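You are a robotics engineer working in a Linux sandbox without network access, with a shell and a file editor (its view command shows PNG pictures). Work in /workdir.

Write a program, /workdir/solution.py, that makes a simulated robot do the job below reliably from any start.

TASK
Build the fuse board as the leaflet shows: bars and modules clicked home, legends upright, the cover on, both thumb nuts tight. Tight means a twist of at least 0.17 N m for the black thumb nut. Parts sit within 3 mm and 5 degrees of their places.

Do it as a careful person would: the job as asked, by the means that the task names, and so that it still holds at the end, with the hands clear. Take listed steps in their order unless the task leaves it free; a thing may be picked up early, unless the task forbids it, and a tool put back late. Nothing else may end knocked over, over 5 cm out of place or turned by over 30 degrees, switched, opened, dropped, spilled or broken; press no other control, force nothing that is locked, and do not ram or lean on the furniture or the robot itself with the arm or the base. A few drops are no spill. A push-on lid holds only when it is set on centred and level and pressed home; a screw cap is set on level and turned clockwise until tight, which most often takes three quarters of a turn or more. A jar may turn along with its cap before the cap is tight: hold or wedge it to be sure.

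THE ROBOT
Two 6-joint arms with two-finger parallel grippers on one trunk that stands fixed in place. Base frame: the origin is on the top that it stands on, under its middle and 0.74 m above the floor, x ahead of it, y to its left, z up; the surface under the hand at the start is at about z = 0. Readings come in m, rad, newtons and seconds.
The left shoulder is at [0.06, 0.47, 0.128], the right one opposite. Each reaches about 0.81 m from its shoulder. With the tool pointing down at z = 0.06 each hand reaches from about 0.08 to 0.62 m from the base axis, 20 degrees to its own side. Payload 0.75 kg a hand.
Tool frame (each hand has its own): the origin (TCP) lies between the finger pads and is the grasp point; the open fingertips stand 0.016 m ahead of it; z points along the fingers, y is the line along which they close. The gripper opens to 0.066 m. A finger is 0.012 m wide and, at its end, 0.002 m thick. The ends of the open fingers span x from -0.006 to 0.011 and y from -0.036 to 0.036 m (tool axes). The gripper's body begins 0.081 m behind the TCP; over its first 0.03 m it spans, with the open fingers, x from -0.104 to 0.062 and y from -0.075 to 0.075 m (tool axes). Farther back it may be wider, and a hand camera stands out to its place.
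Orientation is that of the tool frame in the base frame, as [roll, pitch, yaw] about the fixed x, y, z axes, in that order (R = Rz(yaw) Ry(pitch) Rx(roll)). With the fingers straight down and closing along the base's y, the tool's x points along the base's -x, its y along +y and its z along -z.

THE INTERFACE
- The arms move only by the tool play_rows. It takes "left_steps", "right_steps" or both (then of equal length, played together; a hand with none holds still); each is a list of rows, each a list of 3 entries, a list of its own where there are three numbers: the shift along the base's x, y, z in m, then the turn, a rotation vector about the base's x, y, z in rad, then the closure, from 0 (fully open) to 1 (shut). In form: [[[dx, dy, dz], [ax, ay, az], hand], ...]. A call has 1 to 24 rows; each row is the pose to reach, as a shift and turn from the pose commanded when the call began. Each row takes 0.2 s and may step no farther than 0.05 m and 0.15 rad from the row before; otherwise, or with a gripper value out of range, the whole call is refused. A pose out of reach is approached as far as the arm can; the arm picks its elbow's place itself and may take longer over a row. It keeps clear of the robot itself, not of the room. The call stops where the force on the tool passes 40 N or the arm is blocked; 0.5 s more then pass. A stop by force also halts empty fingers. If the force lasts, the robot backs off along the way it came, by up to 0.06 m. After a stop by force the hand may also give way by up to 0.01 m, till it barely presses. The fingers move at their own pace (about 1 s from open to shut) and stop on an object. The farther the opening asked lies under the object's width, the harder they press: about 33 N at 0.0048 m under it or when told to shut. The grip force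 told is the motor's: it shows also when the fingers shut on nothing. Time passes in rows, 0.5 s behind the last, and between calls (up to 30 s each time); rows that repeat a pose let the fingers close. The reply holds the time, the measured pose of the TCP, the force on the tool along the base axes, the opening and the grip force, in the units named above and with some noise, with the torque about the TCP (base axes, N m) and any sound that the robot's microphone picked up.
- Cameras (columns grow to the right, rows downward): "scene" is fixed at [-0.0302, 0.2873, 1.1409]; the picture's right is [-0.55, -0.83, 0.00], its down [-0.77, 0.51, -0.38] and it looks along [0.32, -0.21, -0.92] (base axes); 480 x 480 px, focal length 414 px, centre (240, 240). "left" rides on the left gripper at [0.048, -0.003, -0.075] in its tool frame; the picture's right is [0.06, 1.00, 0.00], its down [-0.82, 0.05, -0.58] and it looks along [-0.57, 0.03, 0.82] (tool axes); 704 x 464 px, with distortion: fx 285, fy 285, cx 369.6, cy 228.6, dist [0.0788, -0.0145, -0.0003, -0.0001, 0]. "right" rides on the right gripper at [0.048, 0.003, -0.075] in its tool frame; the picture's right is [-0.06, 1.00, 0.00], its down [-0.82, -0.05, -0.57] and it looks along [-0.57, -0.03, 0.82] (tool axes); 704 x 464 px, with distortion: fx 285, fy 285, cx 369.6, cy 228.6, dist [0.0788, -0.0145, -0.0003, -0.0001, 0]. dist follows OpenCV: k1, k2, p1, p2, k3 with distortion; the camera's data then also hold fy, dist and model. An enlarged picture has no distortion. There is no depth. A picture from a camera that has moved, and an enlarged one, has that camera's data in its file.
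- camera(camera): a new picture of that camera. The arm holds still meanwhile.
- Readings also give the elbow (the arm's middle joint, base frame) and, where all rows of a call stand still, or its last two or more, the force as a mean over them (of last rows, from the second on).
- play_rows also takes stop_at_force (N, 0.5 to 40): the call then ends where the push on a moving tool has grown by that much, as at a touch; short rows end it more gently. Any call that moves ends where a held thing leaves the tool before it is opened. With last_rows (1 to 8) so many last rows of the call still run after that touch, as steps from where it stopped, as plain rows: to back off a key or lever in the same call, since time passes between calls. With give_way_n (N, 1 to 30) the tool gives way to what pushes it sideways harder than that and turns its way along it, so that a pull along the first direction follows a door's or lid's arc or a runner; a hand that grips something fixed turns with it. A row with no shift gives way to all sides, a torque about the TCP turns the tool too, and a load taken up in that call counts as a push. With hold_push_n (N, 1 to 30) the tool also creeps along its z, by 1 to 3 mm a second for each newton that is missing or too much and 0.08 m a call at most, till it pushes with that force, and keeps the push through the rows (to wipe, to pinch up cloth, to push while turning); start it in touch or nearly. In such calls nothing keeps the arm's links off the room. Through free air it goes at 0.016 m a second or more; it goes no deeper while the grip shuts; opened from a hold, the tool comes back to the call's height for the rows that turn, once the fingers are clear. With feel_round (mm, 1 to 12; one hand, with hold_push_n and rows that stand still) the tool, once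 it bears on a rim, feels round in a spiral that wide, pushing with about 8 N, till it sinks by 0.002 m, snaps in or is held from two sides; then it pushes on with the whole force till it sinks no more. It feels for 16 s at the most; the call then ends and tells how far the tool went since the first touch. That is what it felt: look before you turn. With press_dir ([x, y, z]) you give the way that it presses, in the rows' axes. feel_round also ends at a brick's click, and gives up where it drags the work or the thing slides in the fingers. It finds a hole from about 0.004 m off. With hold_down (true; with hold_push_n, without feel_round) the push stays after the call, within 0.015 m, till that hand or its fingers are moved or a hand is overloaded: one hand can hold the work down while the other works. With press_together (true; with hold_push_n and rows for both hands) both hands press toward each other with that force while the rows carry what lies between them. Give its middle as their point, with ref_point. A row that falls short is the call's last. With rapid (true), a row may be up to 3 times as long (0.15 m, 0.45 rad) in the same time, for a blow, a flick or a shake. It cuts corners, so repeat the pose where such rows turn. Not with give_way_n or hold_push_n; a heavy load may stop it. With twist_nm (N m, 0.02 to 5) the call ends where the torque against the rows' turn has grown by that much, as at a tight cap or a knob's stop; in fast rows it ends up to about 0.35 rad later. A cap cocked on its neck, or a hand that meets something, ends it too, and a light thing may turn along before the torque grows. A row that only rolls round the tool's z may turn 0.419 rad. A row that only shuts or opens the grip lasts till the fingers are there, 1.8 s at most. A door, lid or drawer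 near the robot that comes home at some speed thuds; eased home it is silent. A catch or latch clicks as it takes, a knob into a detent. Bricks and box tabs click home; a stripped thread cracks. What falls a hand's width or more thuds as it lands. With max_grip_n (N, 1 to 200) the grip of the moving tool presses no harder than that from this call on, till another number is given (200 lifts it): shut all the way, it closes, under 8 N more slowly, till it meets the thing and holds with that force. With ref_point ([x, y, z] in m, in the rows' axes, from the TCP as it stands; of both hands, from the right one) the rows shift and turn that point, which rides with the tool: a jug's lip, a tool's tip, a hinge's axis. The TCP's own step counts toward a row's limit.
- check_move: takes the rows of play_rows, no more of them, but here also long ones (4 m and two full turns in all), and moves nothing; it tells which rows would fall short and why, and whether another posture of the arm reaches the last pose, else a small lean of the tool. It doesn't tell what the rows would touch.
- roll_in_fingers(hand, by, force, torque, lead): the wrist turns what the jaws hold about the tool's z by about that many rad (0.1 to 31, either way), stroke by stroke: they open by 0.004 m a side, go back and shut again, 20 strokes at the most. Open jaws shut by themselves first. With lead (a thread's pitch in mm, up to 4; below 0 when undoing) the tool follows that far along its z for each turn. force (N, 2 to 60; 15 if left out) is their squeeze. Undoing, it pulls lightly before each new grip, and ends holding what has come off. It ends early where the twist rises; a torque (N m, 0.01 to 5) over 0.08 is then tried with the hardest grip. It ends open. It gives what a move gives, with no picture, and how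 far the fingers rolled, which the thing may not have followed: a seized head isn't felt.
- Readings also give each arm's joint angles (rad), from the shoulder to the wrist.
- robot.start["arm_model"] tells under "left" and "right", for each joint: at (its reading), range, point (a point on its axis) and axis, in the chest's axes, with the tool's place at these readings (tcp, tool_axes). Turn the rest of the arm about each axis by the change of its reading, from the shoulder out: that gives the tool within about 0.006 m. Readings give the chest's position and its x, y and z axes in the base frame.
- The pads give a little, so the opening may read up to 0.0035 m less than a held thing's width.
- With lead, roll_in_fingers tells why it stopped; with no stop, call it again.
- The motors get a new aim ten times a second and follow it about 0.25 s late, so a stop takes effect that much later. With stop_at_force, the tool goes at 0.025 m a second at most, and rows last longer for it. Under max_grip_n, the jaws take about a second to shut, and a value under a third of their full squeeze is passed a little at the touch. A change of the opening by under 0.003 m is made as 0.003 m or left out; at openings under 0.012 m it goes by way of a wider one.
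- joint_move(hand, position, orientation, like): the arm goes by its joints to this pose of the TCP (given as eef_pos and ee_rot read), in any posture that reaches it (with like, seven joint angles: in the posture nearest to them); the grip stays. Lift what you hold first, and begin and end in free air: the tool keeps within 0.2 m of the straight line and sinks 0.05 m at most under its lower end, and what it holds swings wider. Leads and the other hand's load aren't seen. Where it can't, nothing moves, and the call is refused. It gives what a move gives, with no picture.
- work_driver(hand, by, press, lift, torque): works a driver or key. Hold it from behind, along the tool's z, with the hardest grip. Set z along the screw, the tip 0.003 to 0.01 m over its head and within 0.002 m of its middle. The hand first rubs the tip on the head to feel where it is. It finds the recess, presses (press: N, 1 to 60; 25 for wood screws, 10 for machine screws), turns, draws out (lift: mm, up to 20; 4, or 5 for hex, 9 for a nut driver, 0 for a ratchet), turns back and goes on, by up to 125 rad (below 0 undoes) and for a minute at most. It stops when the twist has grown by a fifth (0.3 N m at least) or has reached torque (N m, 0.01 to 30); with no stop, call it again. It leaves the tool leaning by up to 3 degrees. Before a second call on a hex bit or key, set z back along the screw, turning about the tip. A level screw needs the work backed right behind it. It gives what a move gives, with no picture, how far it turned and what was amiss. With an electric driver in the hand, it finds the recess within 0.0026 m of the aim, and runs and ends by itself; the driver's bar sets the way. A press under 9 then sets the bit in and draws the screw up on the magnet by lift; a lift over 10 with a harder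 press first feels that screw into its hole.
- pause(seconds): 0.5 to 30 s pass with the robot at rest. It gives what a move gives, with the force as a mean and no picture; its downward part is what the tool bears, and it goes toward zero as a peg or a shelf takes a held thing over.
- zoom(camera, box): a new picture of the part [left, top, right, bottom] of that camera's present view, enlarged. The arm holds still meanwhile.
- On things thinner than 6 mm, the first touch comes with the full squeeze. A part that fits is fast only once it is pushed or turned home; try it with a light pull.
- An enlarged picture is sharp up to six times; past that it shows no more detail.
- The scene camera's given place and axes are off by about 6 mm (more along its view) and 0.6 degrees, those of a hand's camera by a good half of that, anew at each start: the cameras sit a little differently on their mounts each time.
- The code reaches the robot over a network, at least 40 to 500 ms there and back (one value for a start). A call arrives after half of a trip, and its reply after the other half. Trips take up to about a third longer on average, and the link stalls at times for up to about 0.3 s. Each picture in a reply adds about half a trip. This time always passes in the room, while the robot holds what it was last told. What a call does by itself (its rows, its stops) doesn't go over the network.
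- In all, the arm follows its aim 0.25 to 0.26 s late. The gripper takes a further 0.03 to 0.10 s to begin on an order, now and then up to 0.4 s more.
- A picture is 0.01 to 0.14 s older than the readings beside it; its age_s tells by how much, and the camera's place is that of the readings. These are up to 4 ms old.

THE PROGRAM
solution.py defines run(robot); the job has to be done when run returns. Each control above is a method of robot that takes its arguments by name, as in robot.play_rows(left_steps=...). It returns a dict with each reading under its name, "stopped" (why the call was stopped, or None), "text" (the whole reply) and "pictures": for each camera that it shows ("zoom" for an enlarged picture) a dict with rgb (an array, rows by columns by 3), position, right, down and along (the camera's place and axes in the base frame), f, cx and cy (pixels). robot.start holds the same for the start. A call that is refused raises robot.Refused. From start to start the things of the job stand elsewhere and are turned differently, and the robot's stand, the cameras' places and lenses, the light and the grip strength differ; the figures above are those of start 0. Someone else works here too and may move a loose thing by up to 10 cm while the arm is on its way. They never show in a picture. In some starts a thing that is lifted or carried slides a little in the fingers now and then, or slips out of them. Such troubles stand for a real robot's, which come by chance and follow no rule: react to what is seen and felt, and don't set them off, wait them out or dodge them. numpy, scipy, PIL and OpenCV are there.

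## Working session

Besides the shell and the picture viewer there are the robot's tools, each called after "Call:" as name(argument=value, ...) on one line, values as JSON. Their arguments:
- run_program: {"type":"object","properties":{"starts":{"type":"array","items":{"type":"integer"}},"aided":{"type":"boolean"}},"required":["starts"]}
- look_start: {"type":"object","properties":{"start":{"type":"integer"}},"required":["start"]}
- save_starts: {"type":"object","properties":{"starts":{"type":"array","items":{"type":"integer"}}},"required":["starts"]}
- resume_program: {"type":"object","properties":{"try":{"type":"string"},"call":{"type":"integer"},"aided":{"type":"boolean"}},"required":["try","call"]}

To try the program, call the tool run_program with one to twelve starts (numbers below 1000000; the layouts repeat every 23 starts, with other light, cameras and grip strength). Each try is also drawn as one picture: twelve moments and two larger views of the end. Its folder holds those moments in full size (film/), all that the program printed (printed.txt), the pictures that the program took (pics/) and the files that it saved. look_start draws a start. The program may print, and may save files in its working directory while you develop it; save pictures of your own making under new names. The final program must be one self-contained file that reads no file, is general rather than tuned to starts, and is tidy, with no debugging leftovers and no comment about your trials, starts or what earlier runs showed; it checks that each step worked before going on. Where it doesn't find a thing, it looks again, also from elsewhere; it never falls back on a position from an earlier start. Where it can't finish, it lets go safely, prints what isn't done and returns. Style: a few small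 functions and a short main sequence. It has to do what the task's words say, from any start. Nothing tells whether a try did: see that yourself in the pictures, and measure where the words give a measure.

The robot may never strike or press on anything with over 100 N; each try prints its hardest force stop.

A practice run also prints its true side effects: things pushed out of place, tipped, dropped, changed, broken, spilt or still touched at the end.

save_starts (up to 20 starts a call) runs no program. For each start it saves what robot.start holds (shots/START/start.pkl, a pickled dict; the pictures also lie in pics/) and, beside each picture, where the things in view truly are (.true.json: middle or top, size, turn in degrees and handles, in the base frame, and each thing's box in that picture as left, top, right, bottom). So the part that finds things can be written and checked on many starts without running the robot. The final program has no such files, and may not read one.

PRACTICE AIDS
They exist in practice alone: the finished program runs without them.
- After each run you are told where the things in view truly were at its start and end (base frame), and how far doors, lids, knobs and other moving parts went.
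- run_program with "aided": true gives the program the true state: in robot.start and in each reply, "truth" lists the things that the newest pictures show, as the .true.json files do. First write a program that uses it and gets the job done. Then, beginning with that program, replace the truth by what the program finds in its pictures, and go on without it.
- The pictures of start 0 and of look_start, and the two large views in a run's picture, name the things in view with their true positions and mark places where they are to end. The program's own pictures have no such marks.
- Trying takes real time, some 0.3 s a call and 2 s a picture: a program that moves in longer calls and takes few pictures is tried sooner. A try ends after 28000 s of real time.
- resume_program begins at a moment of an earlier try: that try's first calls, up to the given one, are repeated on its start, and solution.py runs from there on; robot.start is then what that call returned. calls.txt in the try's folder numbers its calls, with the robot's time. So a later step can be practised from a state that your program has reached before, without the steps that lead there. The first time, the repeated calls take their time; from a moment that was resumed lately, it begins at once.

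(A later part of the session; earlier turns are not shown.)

```bash
cd /workdir; cat src/d_vision.py src/e_arm.py
```

```text
# ---------------------------------------------------------------- vision

class View:
    """A picture without distortion, with the pose T of its camera."""

    def __init__(self, picture):
        rgb, self.f = picture["rgb"], picture["f"]
        self.centre = np.array([picture["cx"], picture["cy"]]) - .5
        self.free = np.ones(rgb.shape[:2], np.uint8)
        self.free[:2] = self.free[-2:] = self.free[:, :2] = self.free[:, -2:] = 0
        self.rgb, self.image = rgb, cv2.GaussianBlur(rgb.astype(np.float32), (0, 0), .7) + 14
        axes = np.array([picture["right"], picture["down"], picture["along"]]).T
        self.T = pose(picture["position"], Rotation.from_matrix(axes).as_matrix())

    def pixels(self, in_camera):
        return in_camera[..., :2] / np.maximum(in_camera[..., 2:], 1e-3) * self.f + self.centre

    def project(self, points):
        return self.pixels(apply(inv(self.T), points))

    def rays(self, uv):
        rays = np.c_[(uv - self.centre) / self.f, np.ones(len(uv))] @ self.T[:3, :3].T
        return rays / np.linalg.norm(rays, axis=1, keepdims=True)

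    def sees(self, uv):
        u, v = np.clip(uv.round(), 0, np.array(self.free.shape[::-1]) - 1).astype(int).T
        return self.free[v, u].T > 0

    def colours(self, uv):
        uv = uv.astype(np.float32)
        return cv2.remap(self.image, uv[..., 0], uv[..., 1], cv2.INTER_LINEAR, borderMode=cv2.BORDER_REPLICATE)

    def hide(self, hulls):
        """Masks the convex hulls of these sets of points, given in the camera's frame."""
        for points in hulls:
            ahead, behind = points[points[:, 2] > 3 * MM], points[points[:, 2] <= 3 * MM]
            cuts = [a + (b - a) * (a[2] - 3 * MM) / (a[2] - b[2]) for a in ahead for b in behind]
            if len(ahead):
                corners = self.pixels(np.vstack([ahead, *cuts])).clip(-3e4, 3e4)
                cv2.fillConvexPoly(self.free, cv2.convexHull(corners.astype(np.int32)), 0)


def cast(origin, rays, things):
    """Distance, paint and index of what each ray meets first among things, a list of (shape, pose)."""
    far, paint, index = np.full(len(rays), np.inf), np.full(len(rays), PAINT["unknown"]), np.full(len(rays), -1)
    for k, (shape, T) in enumerate(things):
        to = apply(T, shape.middle) - origin
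        near = np.flatnonzero(to @ to - np.maximum(rays @ to, 0) ** 2 < shape.radius ** 2)
        if len(near):
            t, p = shape.cast(apply(inv(T), origin), rays[near] @ T[:3, :3])
            first = t < far[near]
            far[near[first]], paint[near[first]], index[near[first]] = t[first], p[first], k
    return far, paint, index


def outline(view, things, others, most=700):
    """The edge points of things that the view shows: place, pixel, normal, length and the expected contrast."""
    eye, rows = view.T[:3, 3], []
    for shape, T in things:
        P, t, n1, n2 = apply(T, shape.edges[:, :3]), *(shape.edges[:, k:k + 3] @ T[:3, :3].T for k in (3, 6, 9))
        front1, front2 = ((P - eye) * n1).sum(1) < 0, ((P - eye) * n2).sum(1) < 0
        shown = np.where((n1 * n2).sum(1) > shape.crease, front1 != front2, front1 | front2)
        shown &= ((P - eye) @ view.T[:3, 2] > .02) & view.sees(view.project(P))
        rows.append(np.c_[P, t, np.arange(len(P))][shown])
    rows = np.vstack(rows)
    stride = max(1, len(rows) / most)
    P, t, ids = np.split(rows[np.arange(0, len(rows) - .5, stride).astype(int)], [3, 6], axis=1)
    uv = view.project(P)
    along = view.project(P + t / 2) - view.project(P - t / 2)
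    length = np.linalg.norm(along, axis=1) + 1e-9
    normal = along[:, ::-1] * [-1, 1] / length[:, None]
    far, paint, _ = cast(eye, view.rays(np.vstack([uv, uv - 1.5 * normal, uv + 1.5 * normal])), things + others)
    keep = far[:len(P)] > np.linalg.norm(P - eye, axis=1) - .6 * MM
    _, before, after = paint.reshape(3, -1)
    contrast = TINTS[after] - TINTS[before]
    contrast[np.maximum(before, after) >= PAINT["steel"]] = 0
    return [a[keep] for a in (P, uv, normal, length, contrast, length * stride, ids[:, 0].astype(int))]


def edge_peaks(view, uv, normal, length, contrast, reach):
    """Strength and offset of the fitting edges met along each normal, in cells of half a pixel."""
    offsets = np.arange(-2 * reach - 2, 2 * reach + 3) / 2
    along = normal[:, ::-1] * [1, -1] * np.minimum(length, 12)[:, None]
    line = uv[:, None] + normal[:, None] * offsets[:, None]
    profile = sum(view.colours(line + a * along[:, None]) for a in (-.33, 0, .33))
    level = gaussian_filter1d(profile, 8, axis=1)[:, 1:-1]
    change = (profile[:, 2:] - profile[:, :-2]) / level @ TO_TINT
    size, expected = np.linalg.norm(change, axis=2), np.linalg.norm(contrast, axis=1, keepdims=True)
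    agree = np.einsum("nkc,nc->nk", change, contrast) / (size * expected + 1e-9)
    sure = np.clip(expected / .2 - 1, 0, 1)
    strength = size ** 2 / (size ** 2 + (.035 + .05 * expected) ** 2) * (sure * agree.clip(0) ** 3 + (1 - sure) * .5)
    rise = np.linalg.norm(profile[:, 2:] - profile[:, :-2], axis=2)
    a, b, c = rise[:, :-2], rise[:, 1:-1], rise[:, 2:]
    peaks = strength[:, 1:-1] * ((b >= a) & (b > c)) * view.sees(line[:, 2:-2])
    return peaks, offsets[2:-2] + np.clip((a - c) / np.minimum(a - 2 * b + c, -1e-6), -1, 1) / 4, .5 + sure[:, 0] / 2


def gather(views, things, others, pivot, cov):
    """Edge evidence for things in all views, and how each edge point moves as the things move about the pivot."""
    found = [(view, *outline(view, things, others)) for view in views]
    found = [f for f in found if len(f[1])]
    if not found:
        return None
    J = []
    for view, P, uv, normal, *_ in found:
        C = apply(inv(view.T), P)
        g = np.c_[normal, -(normal * C[:, :2]).sum(1) / C[:, 2]] * view.f / C[:, 2:] @ view.T[:3, :3].T
        J.append(np.c_[g, np.cross(P - pivot, g)])
    J = np.vstack(J)
    scatter = np.percentile(np.sqrt(((J @ cov) * J).sum(1)), 80)
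    reach = int(np.clip(2.5 * scatter + 4, 4, 60))
    peaks, offsets, trust = map(np.concatenate, zip(*(edge_peaks(f[0], *f[2:6], reach) for f in found)))
    weight = np.concatenate([np.minimum(f[6], 20) for f in found]) * trust / 20
    return J, peaks, offsets, weight, scatter


def best_step(J, peaks, offsets, weight, scatter, doubt, mean, cov):
    """The step that lays the edge points on the picture's edges: many guesses, sharpened and thinned out in turn."""
    prior, rows, middle = np.linalg.inv(cov), np.arange(len(J)), peaks.shape[1] // 2
    guesses = np.random.default_rng(0).normal(size=(int(min(40 * scatter ** 2, 3000)), 6)) @ np.linalg.cholesky(doubt).T
    steps, pairs = np.vstack([np.zeros(6), guesses]), (J[:, :, None] * J[:, None]).reshape(-1, 36)
    for blur, keep in ((4, 100), (2.5, 40), (1.5, 16), (.9, 6), (.6, 3)):
        if blur > max(scatter, .9):
            continue
        near, pull = (gaussian_filter1d(a, 2 * blur, axis=1, mode="constant") * 5 * blur for a in (peaks, peaks * offsets))
        near[:, 0] = near[:, -1] = 0
        for k in range(6):
            cells = np.clip(np.rint(2 * steps @ J.T) + middle, 0, 2 * middle).astype(int)
            support = near[rows, cells]
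            w = weight * support / (support + .3)
            score = np.log1p(support / .3) @ weight - ((steps - mean) @ prior * (steps - mean)).sum(1) / 2
            order = np.argsort(-score)[:keep]
            steps, cells, support, w, score = (a[order] for a in (steps, cells, support, w, score))
            information = (w @ pairs).reshape(-1, 6, 6) / (.6 * blur) ** 2 + prior
            if k < 5:
                aim = (w * pull[rows, cells] / (support + 1e-6)) @ J / (.6 * blur) ** 2 + prior @ mean
                steps = np.linalg.solve(information, aim[..., None])[..., 0]
    return steps[0], np.linalg.inv(information[0]), w[0].sum() / weight.sum()


def fit(views, things, others, T, cov, rounds=3):
    """Moves frame T, and the things with it, onto the views' edges. Gives its pose, covariance and the share matched."""
    now, doubt, share = T, cov, 0
    for k in range(rounds):
        doubt = 4 * doubt + cov / 30 ** k if k else cov
        evidence = gather(views, [(s, now @ inv(T) @ P) for s, P in things], others, now[:3, 3], doubt)
        if evidence is None:
            return T, cov, 0
        step, doubt, share = best_step(*evidence, doubt, gap(now, T), cov)
        now = moved(now, step)
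    return now, doubt, share


# ---------------------------------------------------------------- arms

UPPER_ARM, FOREARM, HAND, REACH = np.array([.05955, 0, .3]), .3, .1997, .59
LOWEST, HIGHEST = np.array([-2, -1.7, .15, -2.95, .3, -2.98]), np.array([2, 1.17, 3, 2.95, 2.12, 2.98])
STIFFNESS = np.array([300, 300, 300, 100, 100, 100])
ENCODER_STEP = 1.53e-3
ARM_ERRORS = np.r_[[.035] * 6, .002, .002, [2 * MM] * 3, [.5 * DEG] * 3, .03, .03, .004, .06, [.6 * MM] * 3, [.15 * DEG] * 3]


class Setback(Exception):
    """Something did not go as planned; the step can be tried anew."""


def links(q):
    """Poses of the upper arm, the forearm and the tool, from the shoulder."""
    upper = rot(Z * q[0]) @ rot(Y * q[1])
    fore = upper @ rot(Y * (q[2] - np.pi / 2))
    tool = fore @ rot(X * q[3]) @ rot(Y * q[4]) @ rot(X * q[5]) @ rot(Y * np.pi / 2)
    elbow = upper @ UPPER_ARM
    return pose(R=upper), pose(elbow, fore), pose(elbow + FOREARM * fore[:, 0] + HAND * tool[:, 2], tool)


def joints_for(T):
    """Joint angles for a tool pose given from the shoulder, and how far out the wrist is."""
    wrist, upper = T[:3, 3] - HAND * T[:3, 2], np.linalg.norm(UPPER_ARM)
    out, span = np.hypot(*wrist[:2]), np.linalg.norm(wrist)
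    swing = np.arctan2(wrist[1], wrist[0])
    rise = np.arctan2(wrist[2], out) + np.arccos(min(1, (upper ** 2 + span ** 2 - FOREARM ** 2) / (2 * upper * span)))
    lift = np.arctan2(UPPER_ARM[2], UPPER_ARM[0]) - rise
    dip = np.arctan2(upper * np.sin(rise) - wrist[2], out - upper * np.cos(rise))
    W = (rot(Z * swing) @ rot(Y * dip)).T @ T[:3, :3] @ rot(-Y * np.pi / 2)
    return np.array([swing, lift, dip - lift + np.pi / 2, np.arctan2(W[1, 0], -W[2, 0]),
                     np.arccos(np.clip(W[0, 0], -1, 1)), np.arctan2(W[0, 1], W[0, 2])]), span


def slope(function, x):
    """How the pose function(x) moves with each entry of x."""
    return np.array([gap(function(x), function(x + d)) for d in 1e-4 * np.eye(len(x))]).T / 1e-4


def weight_torque(q):
    """The torques that carry the arm's own weight."""
    dip = q[1] + q[2] - np.pi / 2
    s4, c4, s5, c5 = np.sin(q[3]), np.cos(q[3]), np.sin(q[4]), np.cos(q[4])
    elbow = -3.9 * np.cos(dip) - .7 * (np.cos(dip) * c5 - np.sin(dip) * c4 * s5)
    shoulder = elbow - 22.3 * (rot(Y * q[1]) @ UPPER_ARM)[0]
    return np.array([0, shoulder, elbow, .7 * np.cos(dip) * s4 * s5, .7 * (np.sin(dip) * s5 - np.cos(dip) * c4 * c5), 0])


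def lead(q, way):
    """By how much the command must lie ahead of joints that move this way, against sag and friction."""
    load = weight_torque(q)
    friction = np.array([2.5, 1.2 + 1.96 * abs(load[1]), 10.4, 4.5, 4.5, 4.5])
    return (load * [0, 2.2, 2.45, 20, 20, 0] + way * friction) * 1e-3


class Arm:
    """One arm: its readings, its commands and what is known of its errors."""

    def __init__(self, robot, side):
        self.robot, self.side = robot, side
        self.signs = np.array([-1, 1, 1, -1, 1, -1]) if side == "left" else np.ones(6)
        self.shoulder = pose([.06, .47 if side == "left" else -.47, .128])
        self.read(robot.start)
        self.eye = View(robot.start["pictures"][side])
        self.aim, self.synced, self.way, self.bias = self.q, False, np.ones(6, int), np.zeros((3, 6))
        self.closure, self.held, self.grip = 0., None, None
        self.given_mount = inv(self.told(self.q)) @ self.eye.T
        self.forget()

    def forget(self):
        self.error, self.doubt = np.zeros(len(ARM_ERRORS)), np.diag(ARM_ERRORS ** 2)
        self.mount, self.mount_doubt, self.last_seen = self.given_mount, spread(3, .01), self.tool()

    def read(self, reply):
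        self.q = np.delete(reply[self.side + "_joint angles"], 2) * self.signs
        self.opening, self.force = reply[self.side + "_grip_width"], np.array(reply[self.side + "_contact_force"])
        self.reply = reply

    def told(self, q):
        return self.shoulder @ links(q)[2]

    def frames(self, q, error):
        """True poses of the base and of the tool on its flange, and the true joints' offsets."""
        in_hand = error[8:14] + error[18:]
        base = pose(error[14:17], rot(Z * error[17]))
        return base, pose(in_hand[:3], rot(in_hand[3:])), error[:6] + np.r_[0, error[6:8], 0, 0, 0] * weight_torque(q)

    def tool(self, q=None, error=None):
        """Where the tool truly is at these joint readings."""
        q = self.q if q is None else q
        base, in_hand, offsets = self.frames(q, self.error if error is None else error)
        return base @ self.told(q + offsets) @ in_hand

    def solve(self, T, margin=0):
        """The joint readings that put the tool at T, or None where they come within the margin of their limits."""
        base, in_hand, _ = self.frames(self.q, self.error)
        q, span = joints_for(inv(base @ self.shoulder) @ T @ inv(in_hand))
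        q = q - self.frames(q, self.error)[2]
        return q if span < REACH - margin / 8 and (q > LOWEST + margin).all() and (q < HIGHEST - margin).all() else None

    def expect(self):
        """Doubt in the tool's pose; what was learnt at the last look fades with the way gone since."""
        fade = np.ones(len(self.error))
        fade[18:] = .7 * np.exp(-apart(self.last_seen, self.tool()) @ [10, 3])
        self.error, self.last_seen = self.error * fade, self.tool()
        self.doubt = self.doubt * np.outer(fade, fade) + np.diag((1 - fade ** 2) * ARM_ERRORS ** 2)
        J = slope(lambda error: self.tool(error=error), self.error)
        return J @ self.doubt @ J.T

    def learn(self, T, doubt):
        """Takes in that the tool was seen to be at T."""
        for _ in range(2):
            J = slope(lambda error: self.tool(error=error), self.error)
            expected = J @ self.doubt @ J.T
            gain = self.doubt @ J.T @ np.linalg.inv(expected)
            self.error = self.error + gain @ gap(self.tool(), T)
        self.doubt = self.doubt + gain @ (doubt - expected) @ gain.T

    def call(self, control, **arguments):
        try:
            self.read(getattr(self.robot, control)(**arguments))
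        except self.robot.Refused as refusal:
            raise Setback(f"refused: {refusal}")
        CALL(self, control, arguments)
        if self.reply["stopped"]:
            self.synced = False
            self.aim = self.q + lead(self.q, 0)
        return self.reply

    def play(self, aims, **options):
        """Commands these joint angles, one a row; longer steps are split. Gives the sounds heard."""
        rows, heard = [], ""
        for a, b in zip([self.aim, *aims], aims):
            n = int(max(apart(self.told(a), self.told(b)) / [.046, .138])) + 1
            rows += [a + (b - a) * (k + 1) / n for k in range(n)]
        for some in np.array_split(rows, -(-len(rows) // 21)):
            steps = [gap(self.told(self.aim), self.told(q)) for q in some]
            self.aim = some[-1]
            rows = {self.side + "_steps": [[s[:3].tolist(), s[3:].tolist(), self.closure] for s in steps]}
            heard += str(self.call("play_rows", **rows, **options).get("heard", ""))
            if self.reply["stopped"]:
                break
        return heard

    def follow(self, path, **options):
        """Goes through these joint readings, leading each joint by its sag and friction."""
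        aims, last, moved_joints = [self.aim], self.q, np.zeros(6, bool)
        for q in path:
            moving = abs(q - last) > .6 * ENCODER_STEP
            self.way = np.where(moving, np.sign(q - last), self.way).astype(int)
            aims.append(np.where(moving, q + lead(q, self.way) + self.bias[self.way, range(6)], aims[-1]))
            last, moved_joints = np.where(moving, q, last), moved_joints | moving
        return self.play(aims[1:], **options), moved_joints

    def move(self, path, settle=0):
        """Follows a path through free air and learns the joints' friction from where they come to rest."""
        for _ in range(settle + 1):
            moved_joints = self.follow(path)[1]
            if self.reply["stopped"]:
                raise Setback(f"{self.side} arm stopped: {self.reply['stopped']}")
            cells = self.way[moved_joints], np.flatnonzero(moved_joints)
            self.bias[cells] = (self.aim - self.q - lead(self.q, self.way)).clip(-.02, .02)[moved_joints]
            path = path[-1:]
            if abs(self.q - path[0]).max() < 1.2 * ENCODER_STEP:
                break

    def line(self, T, step=.01):
        """Joint readings along the straight way to the tool pose T."""
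        here = self.tool()
        n = int(max(apart(here, T) / [step, 5 * step])) + 1
        path = [self.solve(moved(here, gap(here, T) * (k + 1) / n)) for k in range(n)]
        if any(q is None for q in path):
            raise Setback(f"{self.side} arm cannot go straight there")
        return path

    def run_up(self, T, toward):
        """Comes to the tool pose T with every joint moving as it will on the further way in this direction."""
        goal, before = self.line(T)[-1], self.line(shifted(T, -.004 * toward))
        way = np.where(goal > before[-1], 1, -1)
        start = goal - way * np.maximum(abs(goal - before[-1]), 2.5 * ENCODER_STEP)
        self.move([*before[:-1], start, start, (start + goal) / 2, goal, goal])

    def sync(self):
        """Gives the arm a known command again."""
        if not self.synced:
            aim = self.q + lead(self.q, 0)
            T = self.told(aim)
            self.call("joint_move", hand=self.side, position=T[:3, 3].tolist(),
                      orientation=Rotation.from_matrix(T[:3, :3]).as_euler("xyz").tolist())
            self.aim, self.synced = aim, True

    def push(self, T, newtons):
        """Presses down toward the tool pose T with about this force and no pull sideways. Gives the sounds heard."""
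        q = self.line(T)[-1]
        full = q + lead(q, self.way) - slope(self.told, q)[2] * newtons / STIFFNESS
        heard = self.play([self.aim + (full - self.aim) * min(k / 6, 1) for k in range(1, 9)])
        self.relax()
        return heard

    def relax(self):
        self.sync()
        self.play([self.q + lead(self.q, 0)])

    def open_to(self, opening, **options):
        self.closure = float(np.clip(1 - opening / .066, 0, 1))
        self.play([self.aim], **options)
```

```bash
cd /workdir; cat src/f_bench.py src/g_find.py
```

```text
# ---------------------------------------------------------------- the bench, and ways through it

MAT_TOP, CRUISE = .009, .105


class Bench:
    """Both arms, the box and the parts that have been found."""

    def __init__(self, robot):
        self.arms, self.box, self.parts = [Arm(robot, "left"), Arm(robot, "right")], None, []
        self.lost_at = None

    def other(self, arm):
        return self.arms[arm is self.arms[0]]

    def things(self, but=()):
        """Shape and pose of all that rests on the bench."""
        fixed = [] if self.box is None else [(shape, self.box) for shape in (BOX, MAT, TABLE, LEAFLET)]
        but = [*but, *(arm.held for arm in self.arms)]
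        return fixed + [(part.kind.shape, part.T) for part in self.parts if part not in but]


def hand(T, opening):
    return [(fingers(round(opening / MM), .6), T), (PALM, T)]


def load(arm, T):
    return [(arm.held.kind.shape, T @ inv(arm.grip))] if arm.held else []


def limbs(arm, q):
    base = arm.frames(q, arm.error)[0] @ arm.shoulder
    return [(shape, base @ T) for shape, T in zip(ARM_LINKS, links(q))]


def body(arm, q):
    """Shape and pose of the hand, of what it holds and of the arm's links."""
    T = arm.tool(q)
    return hand(T, arm.opening) + load(arm, T) + limbs(arm, q)


def trunk(arm):
    return [(TRUNK, arm.frames(arm.q, arm.error)[0])]


def clearance(some, others, enough=.02):
    """The narrowest gap between two lists of things; wider gaps than enough are not measured."""
    for (a, A), (b, B) in itertools.product(some, others):
        T = inv(B) @ A
        middle, half = apply(T, a.middle), abs(T[:3, :3]) @ (a.high - a.low) / 2
        if (abs(middle - b.middle) < half + (b.high - b.low) / 2 + enough).all():
            for shape, points in ((b, apply(T, a.frame)), (a, apply(inv(T), b.frame))):
                points = points[(abs(points - shape.middle) < (shape.high - shape.low) / 2 + max(enough, 0)).all(1)]
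                enough = shape.outside(points).min(initial=enough)
    return enough


def lowest(things):
    return min(apply(T, shape.frame)[:, 2].min() for shape, T in things)


def between(arm, stops, shift, turn):
    """Joint readings from stop to stop, so close that the tool moves by about this shift or turn."""
    path = []
    for a, b in zip(stops, stops[1:]):
        poses = [arm.told(a + (b - a) * t) for t in np.linspace(0, 1, 9)]
        n = int(8 * max(max(apart(A, B) / [shift, turn]) for A, B in zip(poses, poses[1:]))) + 1
        path += [a + (b - a) * (k + 1) / n for k in range(n)]
    return path


def route(bench, arm, start, goal):
    """Stops of a free way from start to goal: wide of everything, and high up except near its ends."""
    obstacles = bench.things() + body(bench.other(arm), bench.other(arm).q)
    ends = [arm.tool(q) for q in (start, goal)]
    heights = np.array([lowest(body(arm, q)[:-2]) for q in (start, goal)])

    def room(q):
        things = body(arm, q)
        return min(clearance(things, obstacles), clearance(things[:-2], trunk(arm)))

    def free(q, climb):
        ways = np.array([apart(T, arm.tool(q)) @ [1, .05] for T in ends])
        return (lowest(body(arm, q)[:-2]) > min(CRUISE, *(heights + climb * ways)) - 3 * MM
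                and room(q) > min(.015, *(rooms + .08 * ways - 1.5 * MM)))

    rooms, rng = np.array([room(start), room(goal)]), np.random.default_rng(0)
    for attempt in range(150):
        vias = []
        for T, height in zip(ends, heights) if attempt else ():
            wild = min(attempt - 1, 30) / 30
            shift = Z * max(0, CRUISE + .015 - height) + wild * rng.uniform([-.12, -.12, -.03], [.06, .12, .1])
            vias.append(arm.solve(moved(T, np.r_[shift, wild * rng.normal(0, .2, 3)])))
        if all(q is not None for q in vias):
            path = between(arm, [start, *vias, goal], .015, .08)
            if all(free(path[k], .7 * (attempt < 100)) for k in rng.permutation(len(path))):
                return [start, *vias, goal]
    raise Setback(f"no free way for the {arm.side} arm")


def travel(bench, arm, goal, settle=0):
    arm.sync()
    path = between(arm, route(bench, arm, arm.q, goal), .04, .12)
    arm.move(path + path[-1:], settle)


def park(bench, arm):
    """Takes the arm out of the other's way."""
    goal = arm.solve(pose([.28, .92 * arm.shoulder[1, 3], .3], rot(Y * np.pi)))
    if abs(goal - arm.q).max() > .1:
        travel(bench, arm, goal)


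# ---------------------------------------------------------------- finding things

TOLERANCE = [.14, .04, .021] + np.linalg.norm(TINTS[:, 1:], axis=1, keepdims=True) * [0, .16, .13]
CELL = 4 * MM


class Part:
    def __init__(self, kind, T):
        self.kind, self.T, self.seated, self.misses = kind, T, False, 0


def misfit(tints, shade):
    """How far each tint is from each paint, in any light between full and its shade."""
    d = abs(tints[:, None] - np.float32(shade[:, None, None] / 2 * X + TINTS))
    d[..., 0] = np.maximum(d[..., 0] - .3 - abs(shade[:, None]) / 2, 0)
    return ((d / np.float32(TOLERANCE)) ** 2).sum(-1)


class Sight:
    """A view at half size, as evidence: what each pixel looks like, and how well the known things explain it."""

    def __init__(self, view, things):
        self.view, self.free, self.pixel = view, view.free[:-1:2, ::2] > 0, view.T[2, 3] / view.f * 2
        self.size, self.free = np.array(self.free.shape[::-1]), self.free.ravel()
        uv = np.mgrid[:self.size[1], :self.size[0]][::-1].reshape(2, -1).T * 2 + .5
        image = cv2.resize(view.image[:2 * self.size[1]], self.size, interpolation=cv2.INTER_AREA)
        self.rays, tints = view.rays(uv), (np.log(image.reshape(-1, 3) - 6) @ TO_TINT).astype(np.float32)
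        ground = view.T[:3, 3] + self.rays * (view.T[2, 3] - .02) / np.maximum(-self.rays[:, 2:], .01)
        self.free &= (abs(ground[:, :2] - [.35, .03]) < [.33, .56]).all(1)
        self.far, self.paint, _ = cast(view.T[:3, 3], self.rays, things)
        tints -= self.white(tints)
        self.match = 1 / (1 + (misfit(tints, self.shade(tints)) / 5) ** 2)
        self.match[:, PAINT["unknown"]] = self.match[:, PAINT["mat"]:PAINT["wood"] + 1].max(1)
        self.add([])

    def add(self, things):
        far, paint, _ = cast(self.view.T[:3, 3], self.rays, things)
        self.paint, self.far = np.where(far < self.far, paint, self.paint), np.minimum(far, self.far)
        self.explained = self.match[np.arange(len(self.paint)), self.paint]

    def worth(self, shape, T):
        """The area that a thing at this pose would explain anew."""
        far, paint, _ = cast(self.view.T[:3, 3], self.rays, [(shape, T)])
        cells = np.flatnonzero(self.free & (far < self.far + 3 * MM))
        return (self.match[cells, paint[cells]] - self.explained[cells]).sum()

    def hints(self, kind, size):
        """How much each pixel hints at the middle of an unknown patch of the kind's colour; wide patches count for less."""
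        hint = (self.match[:, kind.key] - self.explained).clip(0) ** 2 * self.free
        middle, around = (self.blur(hint, k * size) for k in (1, 5))
        return middle ** 3 * self.pixel ** 2 / (around + .01)

    def blur(self, values, size):
        return cv2.blur(values.reshape(self.size[::-1]), (int(size / self.pixel) + 1,) * 2).ravel()

    def shade(self, tints):
        """How much darker than they should be the box, the mat and the table are around each pixel."""
        off = tints - TINTS[self.paint]
        weight = self.free * (self.paint < 3) / (1 + ((off / TOLERANCE[self.paint])[:, 1:] ** 2).sum(1) / 4) ** 2
        return self.blur(weight * off[:, 0], .04) / (self.blur(weight, .04) + .03)

    def white(self, tints):
        """The tint of white here: that which makes most of the view white, mat or wood, best where it should be."""
        some = np.random.default_rng(0).choice(len(tints), 500, p=(self.free + 1e-6) / (self.free + 1e-6).sum())
        tints, paint = tints[some], self.paint[some]
        guesses = np.vstack([(tints[:120, None] - TINTS[:3]).reshape(-1, 3), [4.8, .1, .03]]).astype(np.float32)
        guesses = guesses[(abs(guesses[:, 1:] - [.1, .03]) < [.3, .08]).all(1)]
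        d = (((tints - guesses[:, None])[:, :, None] - TINTS[:3]) ** 2 / (TOLERANCE[:3] + [.15, 0, 0]) ** 2).sum(-1)
        votes = (np.where(np.arange(3) == paint[:, None], 1, .5) / (1 + d / 2)).max(2).sum(1)
        return guesses[np.argsort(-votes)[:5]].mean(0)


def likeness(sights, kind, poses, count):
    """For each pose: the area that a part there would explain anew, and the share of it that has the right colour."""
    shape = kind.shape
    P, normals, paint, area = surface(shape, count)
    sums, classes = np.zeros((4, len(poses), 2)), np.c_[np.ones(len(P)), paint == kind.key].astype(np.float32)
    for sight in sights:
        view = sight.view
        T = (inv(view.T) @ poses).astype(np.float32)
        uv = view.pixels(T[:, :3, :3] @ shape.middle + T[:, :3, 3])
        margin = view.f * shape.radius / np.maximum(T[:, 2, 3:], .01)
        near = np.flatnonzero((abs(uv - sight.size) < sight.size + margin).all(1))
        C = (T[near, :3, :3] @ P.T.astype(np.float32) + T[near, :3, 3:]).transpose(0, 2, 1)
        u, v = np.clip(view.pixels(C) / 2 + .25, 0, sight.size - 1).astype(int).transpose(2, 0, 1)
        cells, far = v * sight.size[0] + u, np.linalg.norm(C, axis=2)
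        eyes = -np.einsum("nij,ni->nj", T[near, :3, :3], T[near, :3, 3])
        facing = np.maximum(eyes @ normals.T - (P * normals).sum(1), 0) / far
        shown = facing * (sight.free[cells] & (sight.far[cells] > far - 3 * MM))
        sums[:, near] += np.array([shown * sight.match[cells, paint], shown * sight.explained[cells], shown,
                                   shown / (facing.sum(1, keepdims=True) + 1e-9)]) @ classes
    match, explained, seen, views = sums
    right = match / (seen + 1e-6)
    return (match - explained)[:, 0] * area / (views[:, 0] + .7) * right[:, 1], right.min(1)


def height_map(things):
    """The height of the highest thing over each cell of the bench, with its walls drawn in by a cell."""
    xy, eye = np.mgrid[0:.7:CELL, -.7:.7:CELL].transpose(1, 2, 0), np.array([.35, 0, 60])
    rays = np.c_[xy.reshape(-1, 2), np.zeros(xy[..., 0].size)] - eye
    rays /= np.linalg.norm(rays, axis=1, keepdims=True)
    heights = (eye[2] + cast(eye, rays, things)[0] * rays[:, 2]).clip(0).reshape(xy.shape[:2])
    return cv2.erode(heights, np.ones((2, 2)))


def grounded(poses, shape, heights):
    """The poses, raised or lowered till the shape rests on the height map."""
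    P = (poses[:, :3, :3] @ surface(shape, 200)[0].T + poses[:, :3, 3:]).transpose(1, 0, 2)
    i, j = (np.clip((P[k] + .7 * k) / CELL + .5, 0, heights.shape[k] - 1).astype(int) for k in (0, 1))
    poses[:, 2, 3] += (heights[i, j] - P[2]).max(1)
    return poses


def guesses(sights, kind, rests, heights, rng, count=8000):
    """Resting poses that lay the kind's telling colour on patches of that colour which nothing explains."""
    P, _, paint, _ = surface(kind.shape, 1000)
    P = P[paint == kind.key]
    hints = np.cumsum(np.concatenate([sight.hints(kind, 2 * np.median(P.std(0))) for sight in sights]))
    pixels = np.searchsorted(hints, rng.uniform(0, hints[-1], count))
    rays = np.vstack([s.rays for s in sights])[pixels]
    eyes = np.repeat([s.view.T[:3, 3] for s in sights], [len(s.rays) for s in sights], axis=0)[pixels]
    poses = np.tile(np.eye(4), (count, 1, 1))
    poses[:, :3, :3] = Rotation.from_rotvec(rng.uniform(0, 2 * np.pi, (count, 1)) * Z).as_matrix() @ rng.choice(rests, count)
    marks = P.mean(0) + (rng.choice(P, count) - P.mean(0)) * rng.random((count, 1))
    marks = np.einsum("nij,nj->ni", poses[:, :3, :3], marks)
    z = MAT_TOP + marks[:, 2] - (poses[:, 2, :3] @ kind.shape.frame[::5].T).min(1)
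    poses[:, :3, 3] = eyes + rays * ((z - eyes[:, 2]) / rays[:, 2].clip(max=-.2))[:, None] - marks
    return grounded(poses, kind.shape, heights)


def distinct(poses, scores, shape, most):
    """Indices of the best poses that differ from each other."""
    middles, scores, kept = poses[:, :3, :3] @ shape.middle + poses[:, :3, 3], scores.copy(), []
    while len(kept) < most and scores.max() > 0:
        k = scores.argmax()
        far = np.linalg.norm(middles - middles[k], axis=1) / shape.radius
        alike = abs((poses[:, :3, :3] * poses[k, :3, :3]).sum(1)).min(1) > .9
        scores *= np.where(far > 1, 1, np.where(alike & (far < .3), 0, .82))
        kept.append(k)
    return kept


def candidates(sights, kind, rests, heights, rng):
    """Likely poses of a kind, by colour alone: many guesses, the best of them bettered step by step."""
    shape, poses = kind.shape, guesses(sights, kind, rests, heights, rng)
    scores = likeness(sights, kind, poses, 200)[0]
    for most, size in ((120, 1), (90, .8), (60, .6), (40, .4), (30, .3), (24, .2)):
        kept = distinct(poses, scores, shape, most)
        if not kept:
            return []
        poses = np.repeat(poses[kept], 1200 // most, axis=0)
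        steps = rng.normal(0, size, (len(poses), 6)) * np.r_[[shape.radius / 7] * 3, .2, .2, .2]
        steps[(rng.random(len(poses)) < .7) | (shape.radius > .1), 3:5] = 0
        steps[::1200 // most] = 0
        middles = poses[:, :3, :3] @ shape.middle + poses[:, :3, 3]
        poses[:, :3, :3] = Rotation.from_rotvec(steps[:, 3:]).as_matrix() @ poses[:, :3, :3]
        poses[:, :3, 3] = middles + steps[:, :3] - poses[:, :3, :3] @ shape.middle
        scores = likeness(sights, kind, grounded(poses, shape, heights), 300)[0] * usual(kind, poses)
    return list(poses[distinct(poses, scores, shape, 8 + 4 * len(kind.seats))])


def usual(kind, poses):
    """Less than 1 for poses that lean, or that the kind does not like to rest in."""
    up = poses[..., 2, :3]
    return (1 - .4 * np.arccos(abs(up).max(-1).clip(0, 1))) * np.where((up @ np.array(kind.rests)[:, 2].T).max(-1) > .7, 1, .7)


def variants(kind):
    """Moves that leave a part looking much the same: half turns within its bounds, and slides along it."""
    shape, axes = kind.shape, (0 * Z, Y, X, Z)[:4 if kind.folds == 1 else 2]
    turns = [pose(shape.middle, rot(axis * np.pi)) @ pose(-shape.middle) for axis in axes]
    return turns + [pose(way * .1 * X * (shape.high - shape.low)) for way in (-1, 1)]


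def fit_part(views, shape, T, others, cov):
    """The pose of one thing by its edges, and the share of them that is matched."""
    middle = pose(apply(T, shape.middle))
    found, _, share = fit(views, [(shape, T)], others, middle, cov)
    return found @ inv(middle) @ T, share


def best_sights(sights, shape, T, most=3):
    """The sights that show the thing largest."""
    P = apply(T, shape.frame[::7])
    size = np.array([v.sees(v.project(P)).mean() ** 2 * v.f / np.linalg.norm(v.T[:3, 3] - P.mean(0))
                     for v in (sight.view for sight in sights)])
    return [sights[k] for k in np.argsort(-size)[:most] if size[k] > 0]


def confirm(sights, kind, T, others):
    """Fits a guessed pose by its edges, and takes the variant of it that looks best; gives the share matched too."""
    sights, shape = best_sights(sights, kind.shape, T), kind.shape
    for _ in range(2):
        T, share = fit_part([sight.view for sight in sights], shape, T, others, spread(2 + shape.radius / MM / 30, 6))
        poses = np.array([T @ move for move in variants(kind)])
        best = np.argmax([sum(sight.worth(shape, P) for sight in sights) for P in poses] * usual(kind, poses)) if share > .2 else 0
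        T = poses[best]
        if best == 0:
            break
    return T, share


def choose(sights, pool, things, wanted):
    """Takes from a pool of (kind, pose) those that hold up, the most deserving first."""
    queue = [[np.inf, kind, T, None] for kind, T in pool]
    while queue:
        entry = queue.pop(np.argmax([entry[0] for entry in queue]))
        merit, kind, T, share = entry
        gain, right = np.ravel(likeness(sights, kind, T[None], 2000))
        if kind not in wanted or right < .5 or gain < .05 * np.sort(kind.shape.high - kind.shape.low)[1:].prod():
            continue
        now = gain * usual(kind, T) * (share or .6) ** 2
        if now < .9 * merit:
            queue.append([now, kind, T, share])
        elif share is None:
            T, share = confirm(sights, kind, T, things)
            FOUND(kind.name, T, share, gain, right)
            queue += [[np.inf, kind, T, share]] * int(share > .22)
        else:
            FOUND("=> " + kind.name, T, share, gain, right)
            wanted.remove(kind)
            things.append((kind.shape, T))
            for sight in sights:
                sight.add(things[-1:])
            yield Part(kind, T)


def discover(views, things, wanted):
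    """Looks in the views for these kinds (one entry a part), beside the known things. Gives the parts found."""
    sights, found, rng = [Sight(view, things) for view in views], [], np.random.default_rng(len(things))
    things, wanted = list(things), list(wanted)
    for turn, colours in enumerate(("white", "red yellow purple blue green orange", "shell grey black", None, None)):
        kinds = [kind for kind in dict.fromkeys(wanted) if not colours or kind.key in map(PAINT.get, colours.split())]
        heights, pool = height_map(things) if kinds else None, []
        for kind in kinds:
            rests = kind.rests + (ON_X + ON_Y + UPSIDE_DOWN) * int(turn == 4 and kind.shape.radius < .08)
            pool += [(kind, T) for T in candidates(sights, kind, rests, heights, rng)]
        found += choose(sights, pool, things, wanted)
    return found
```

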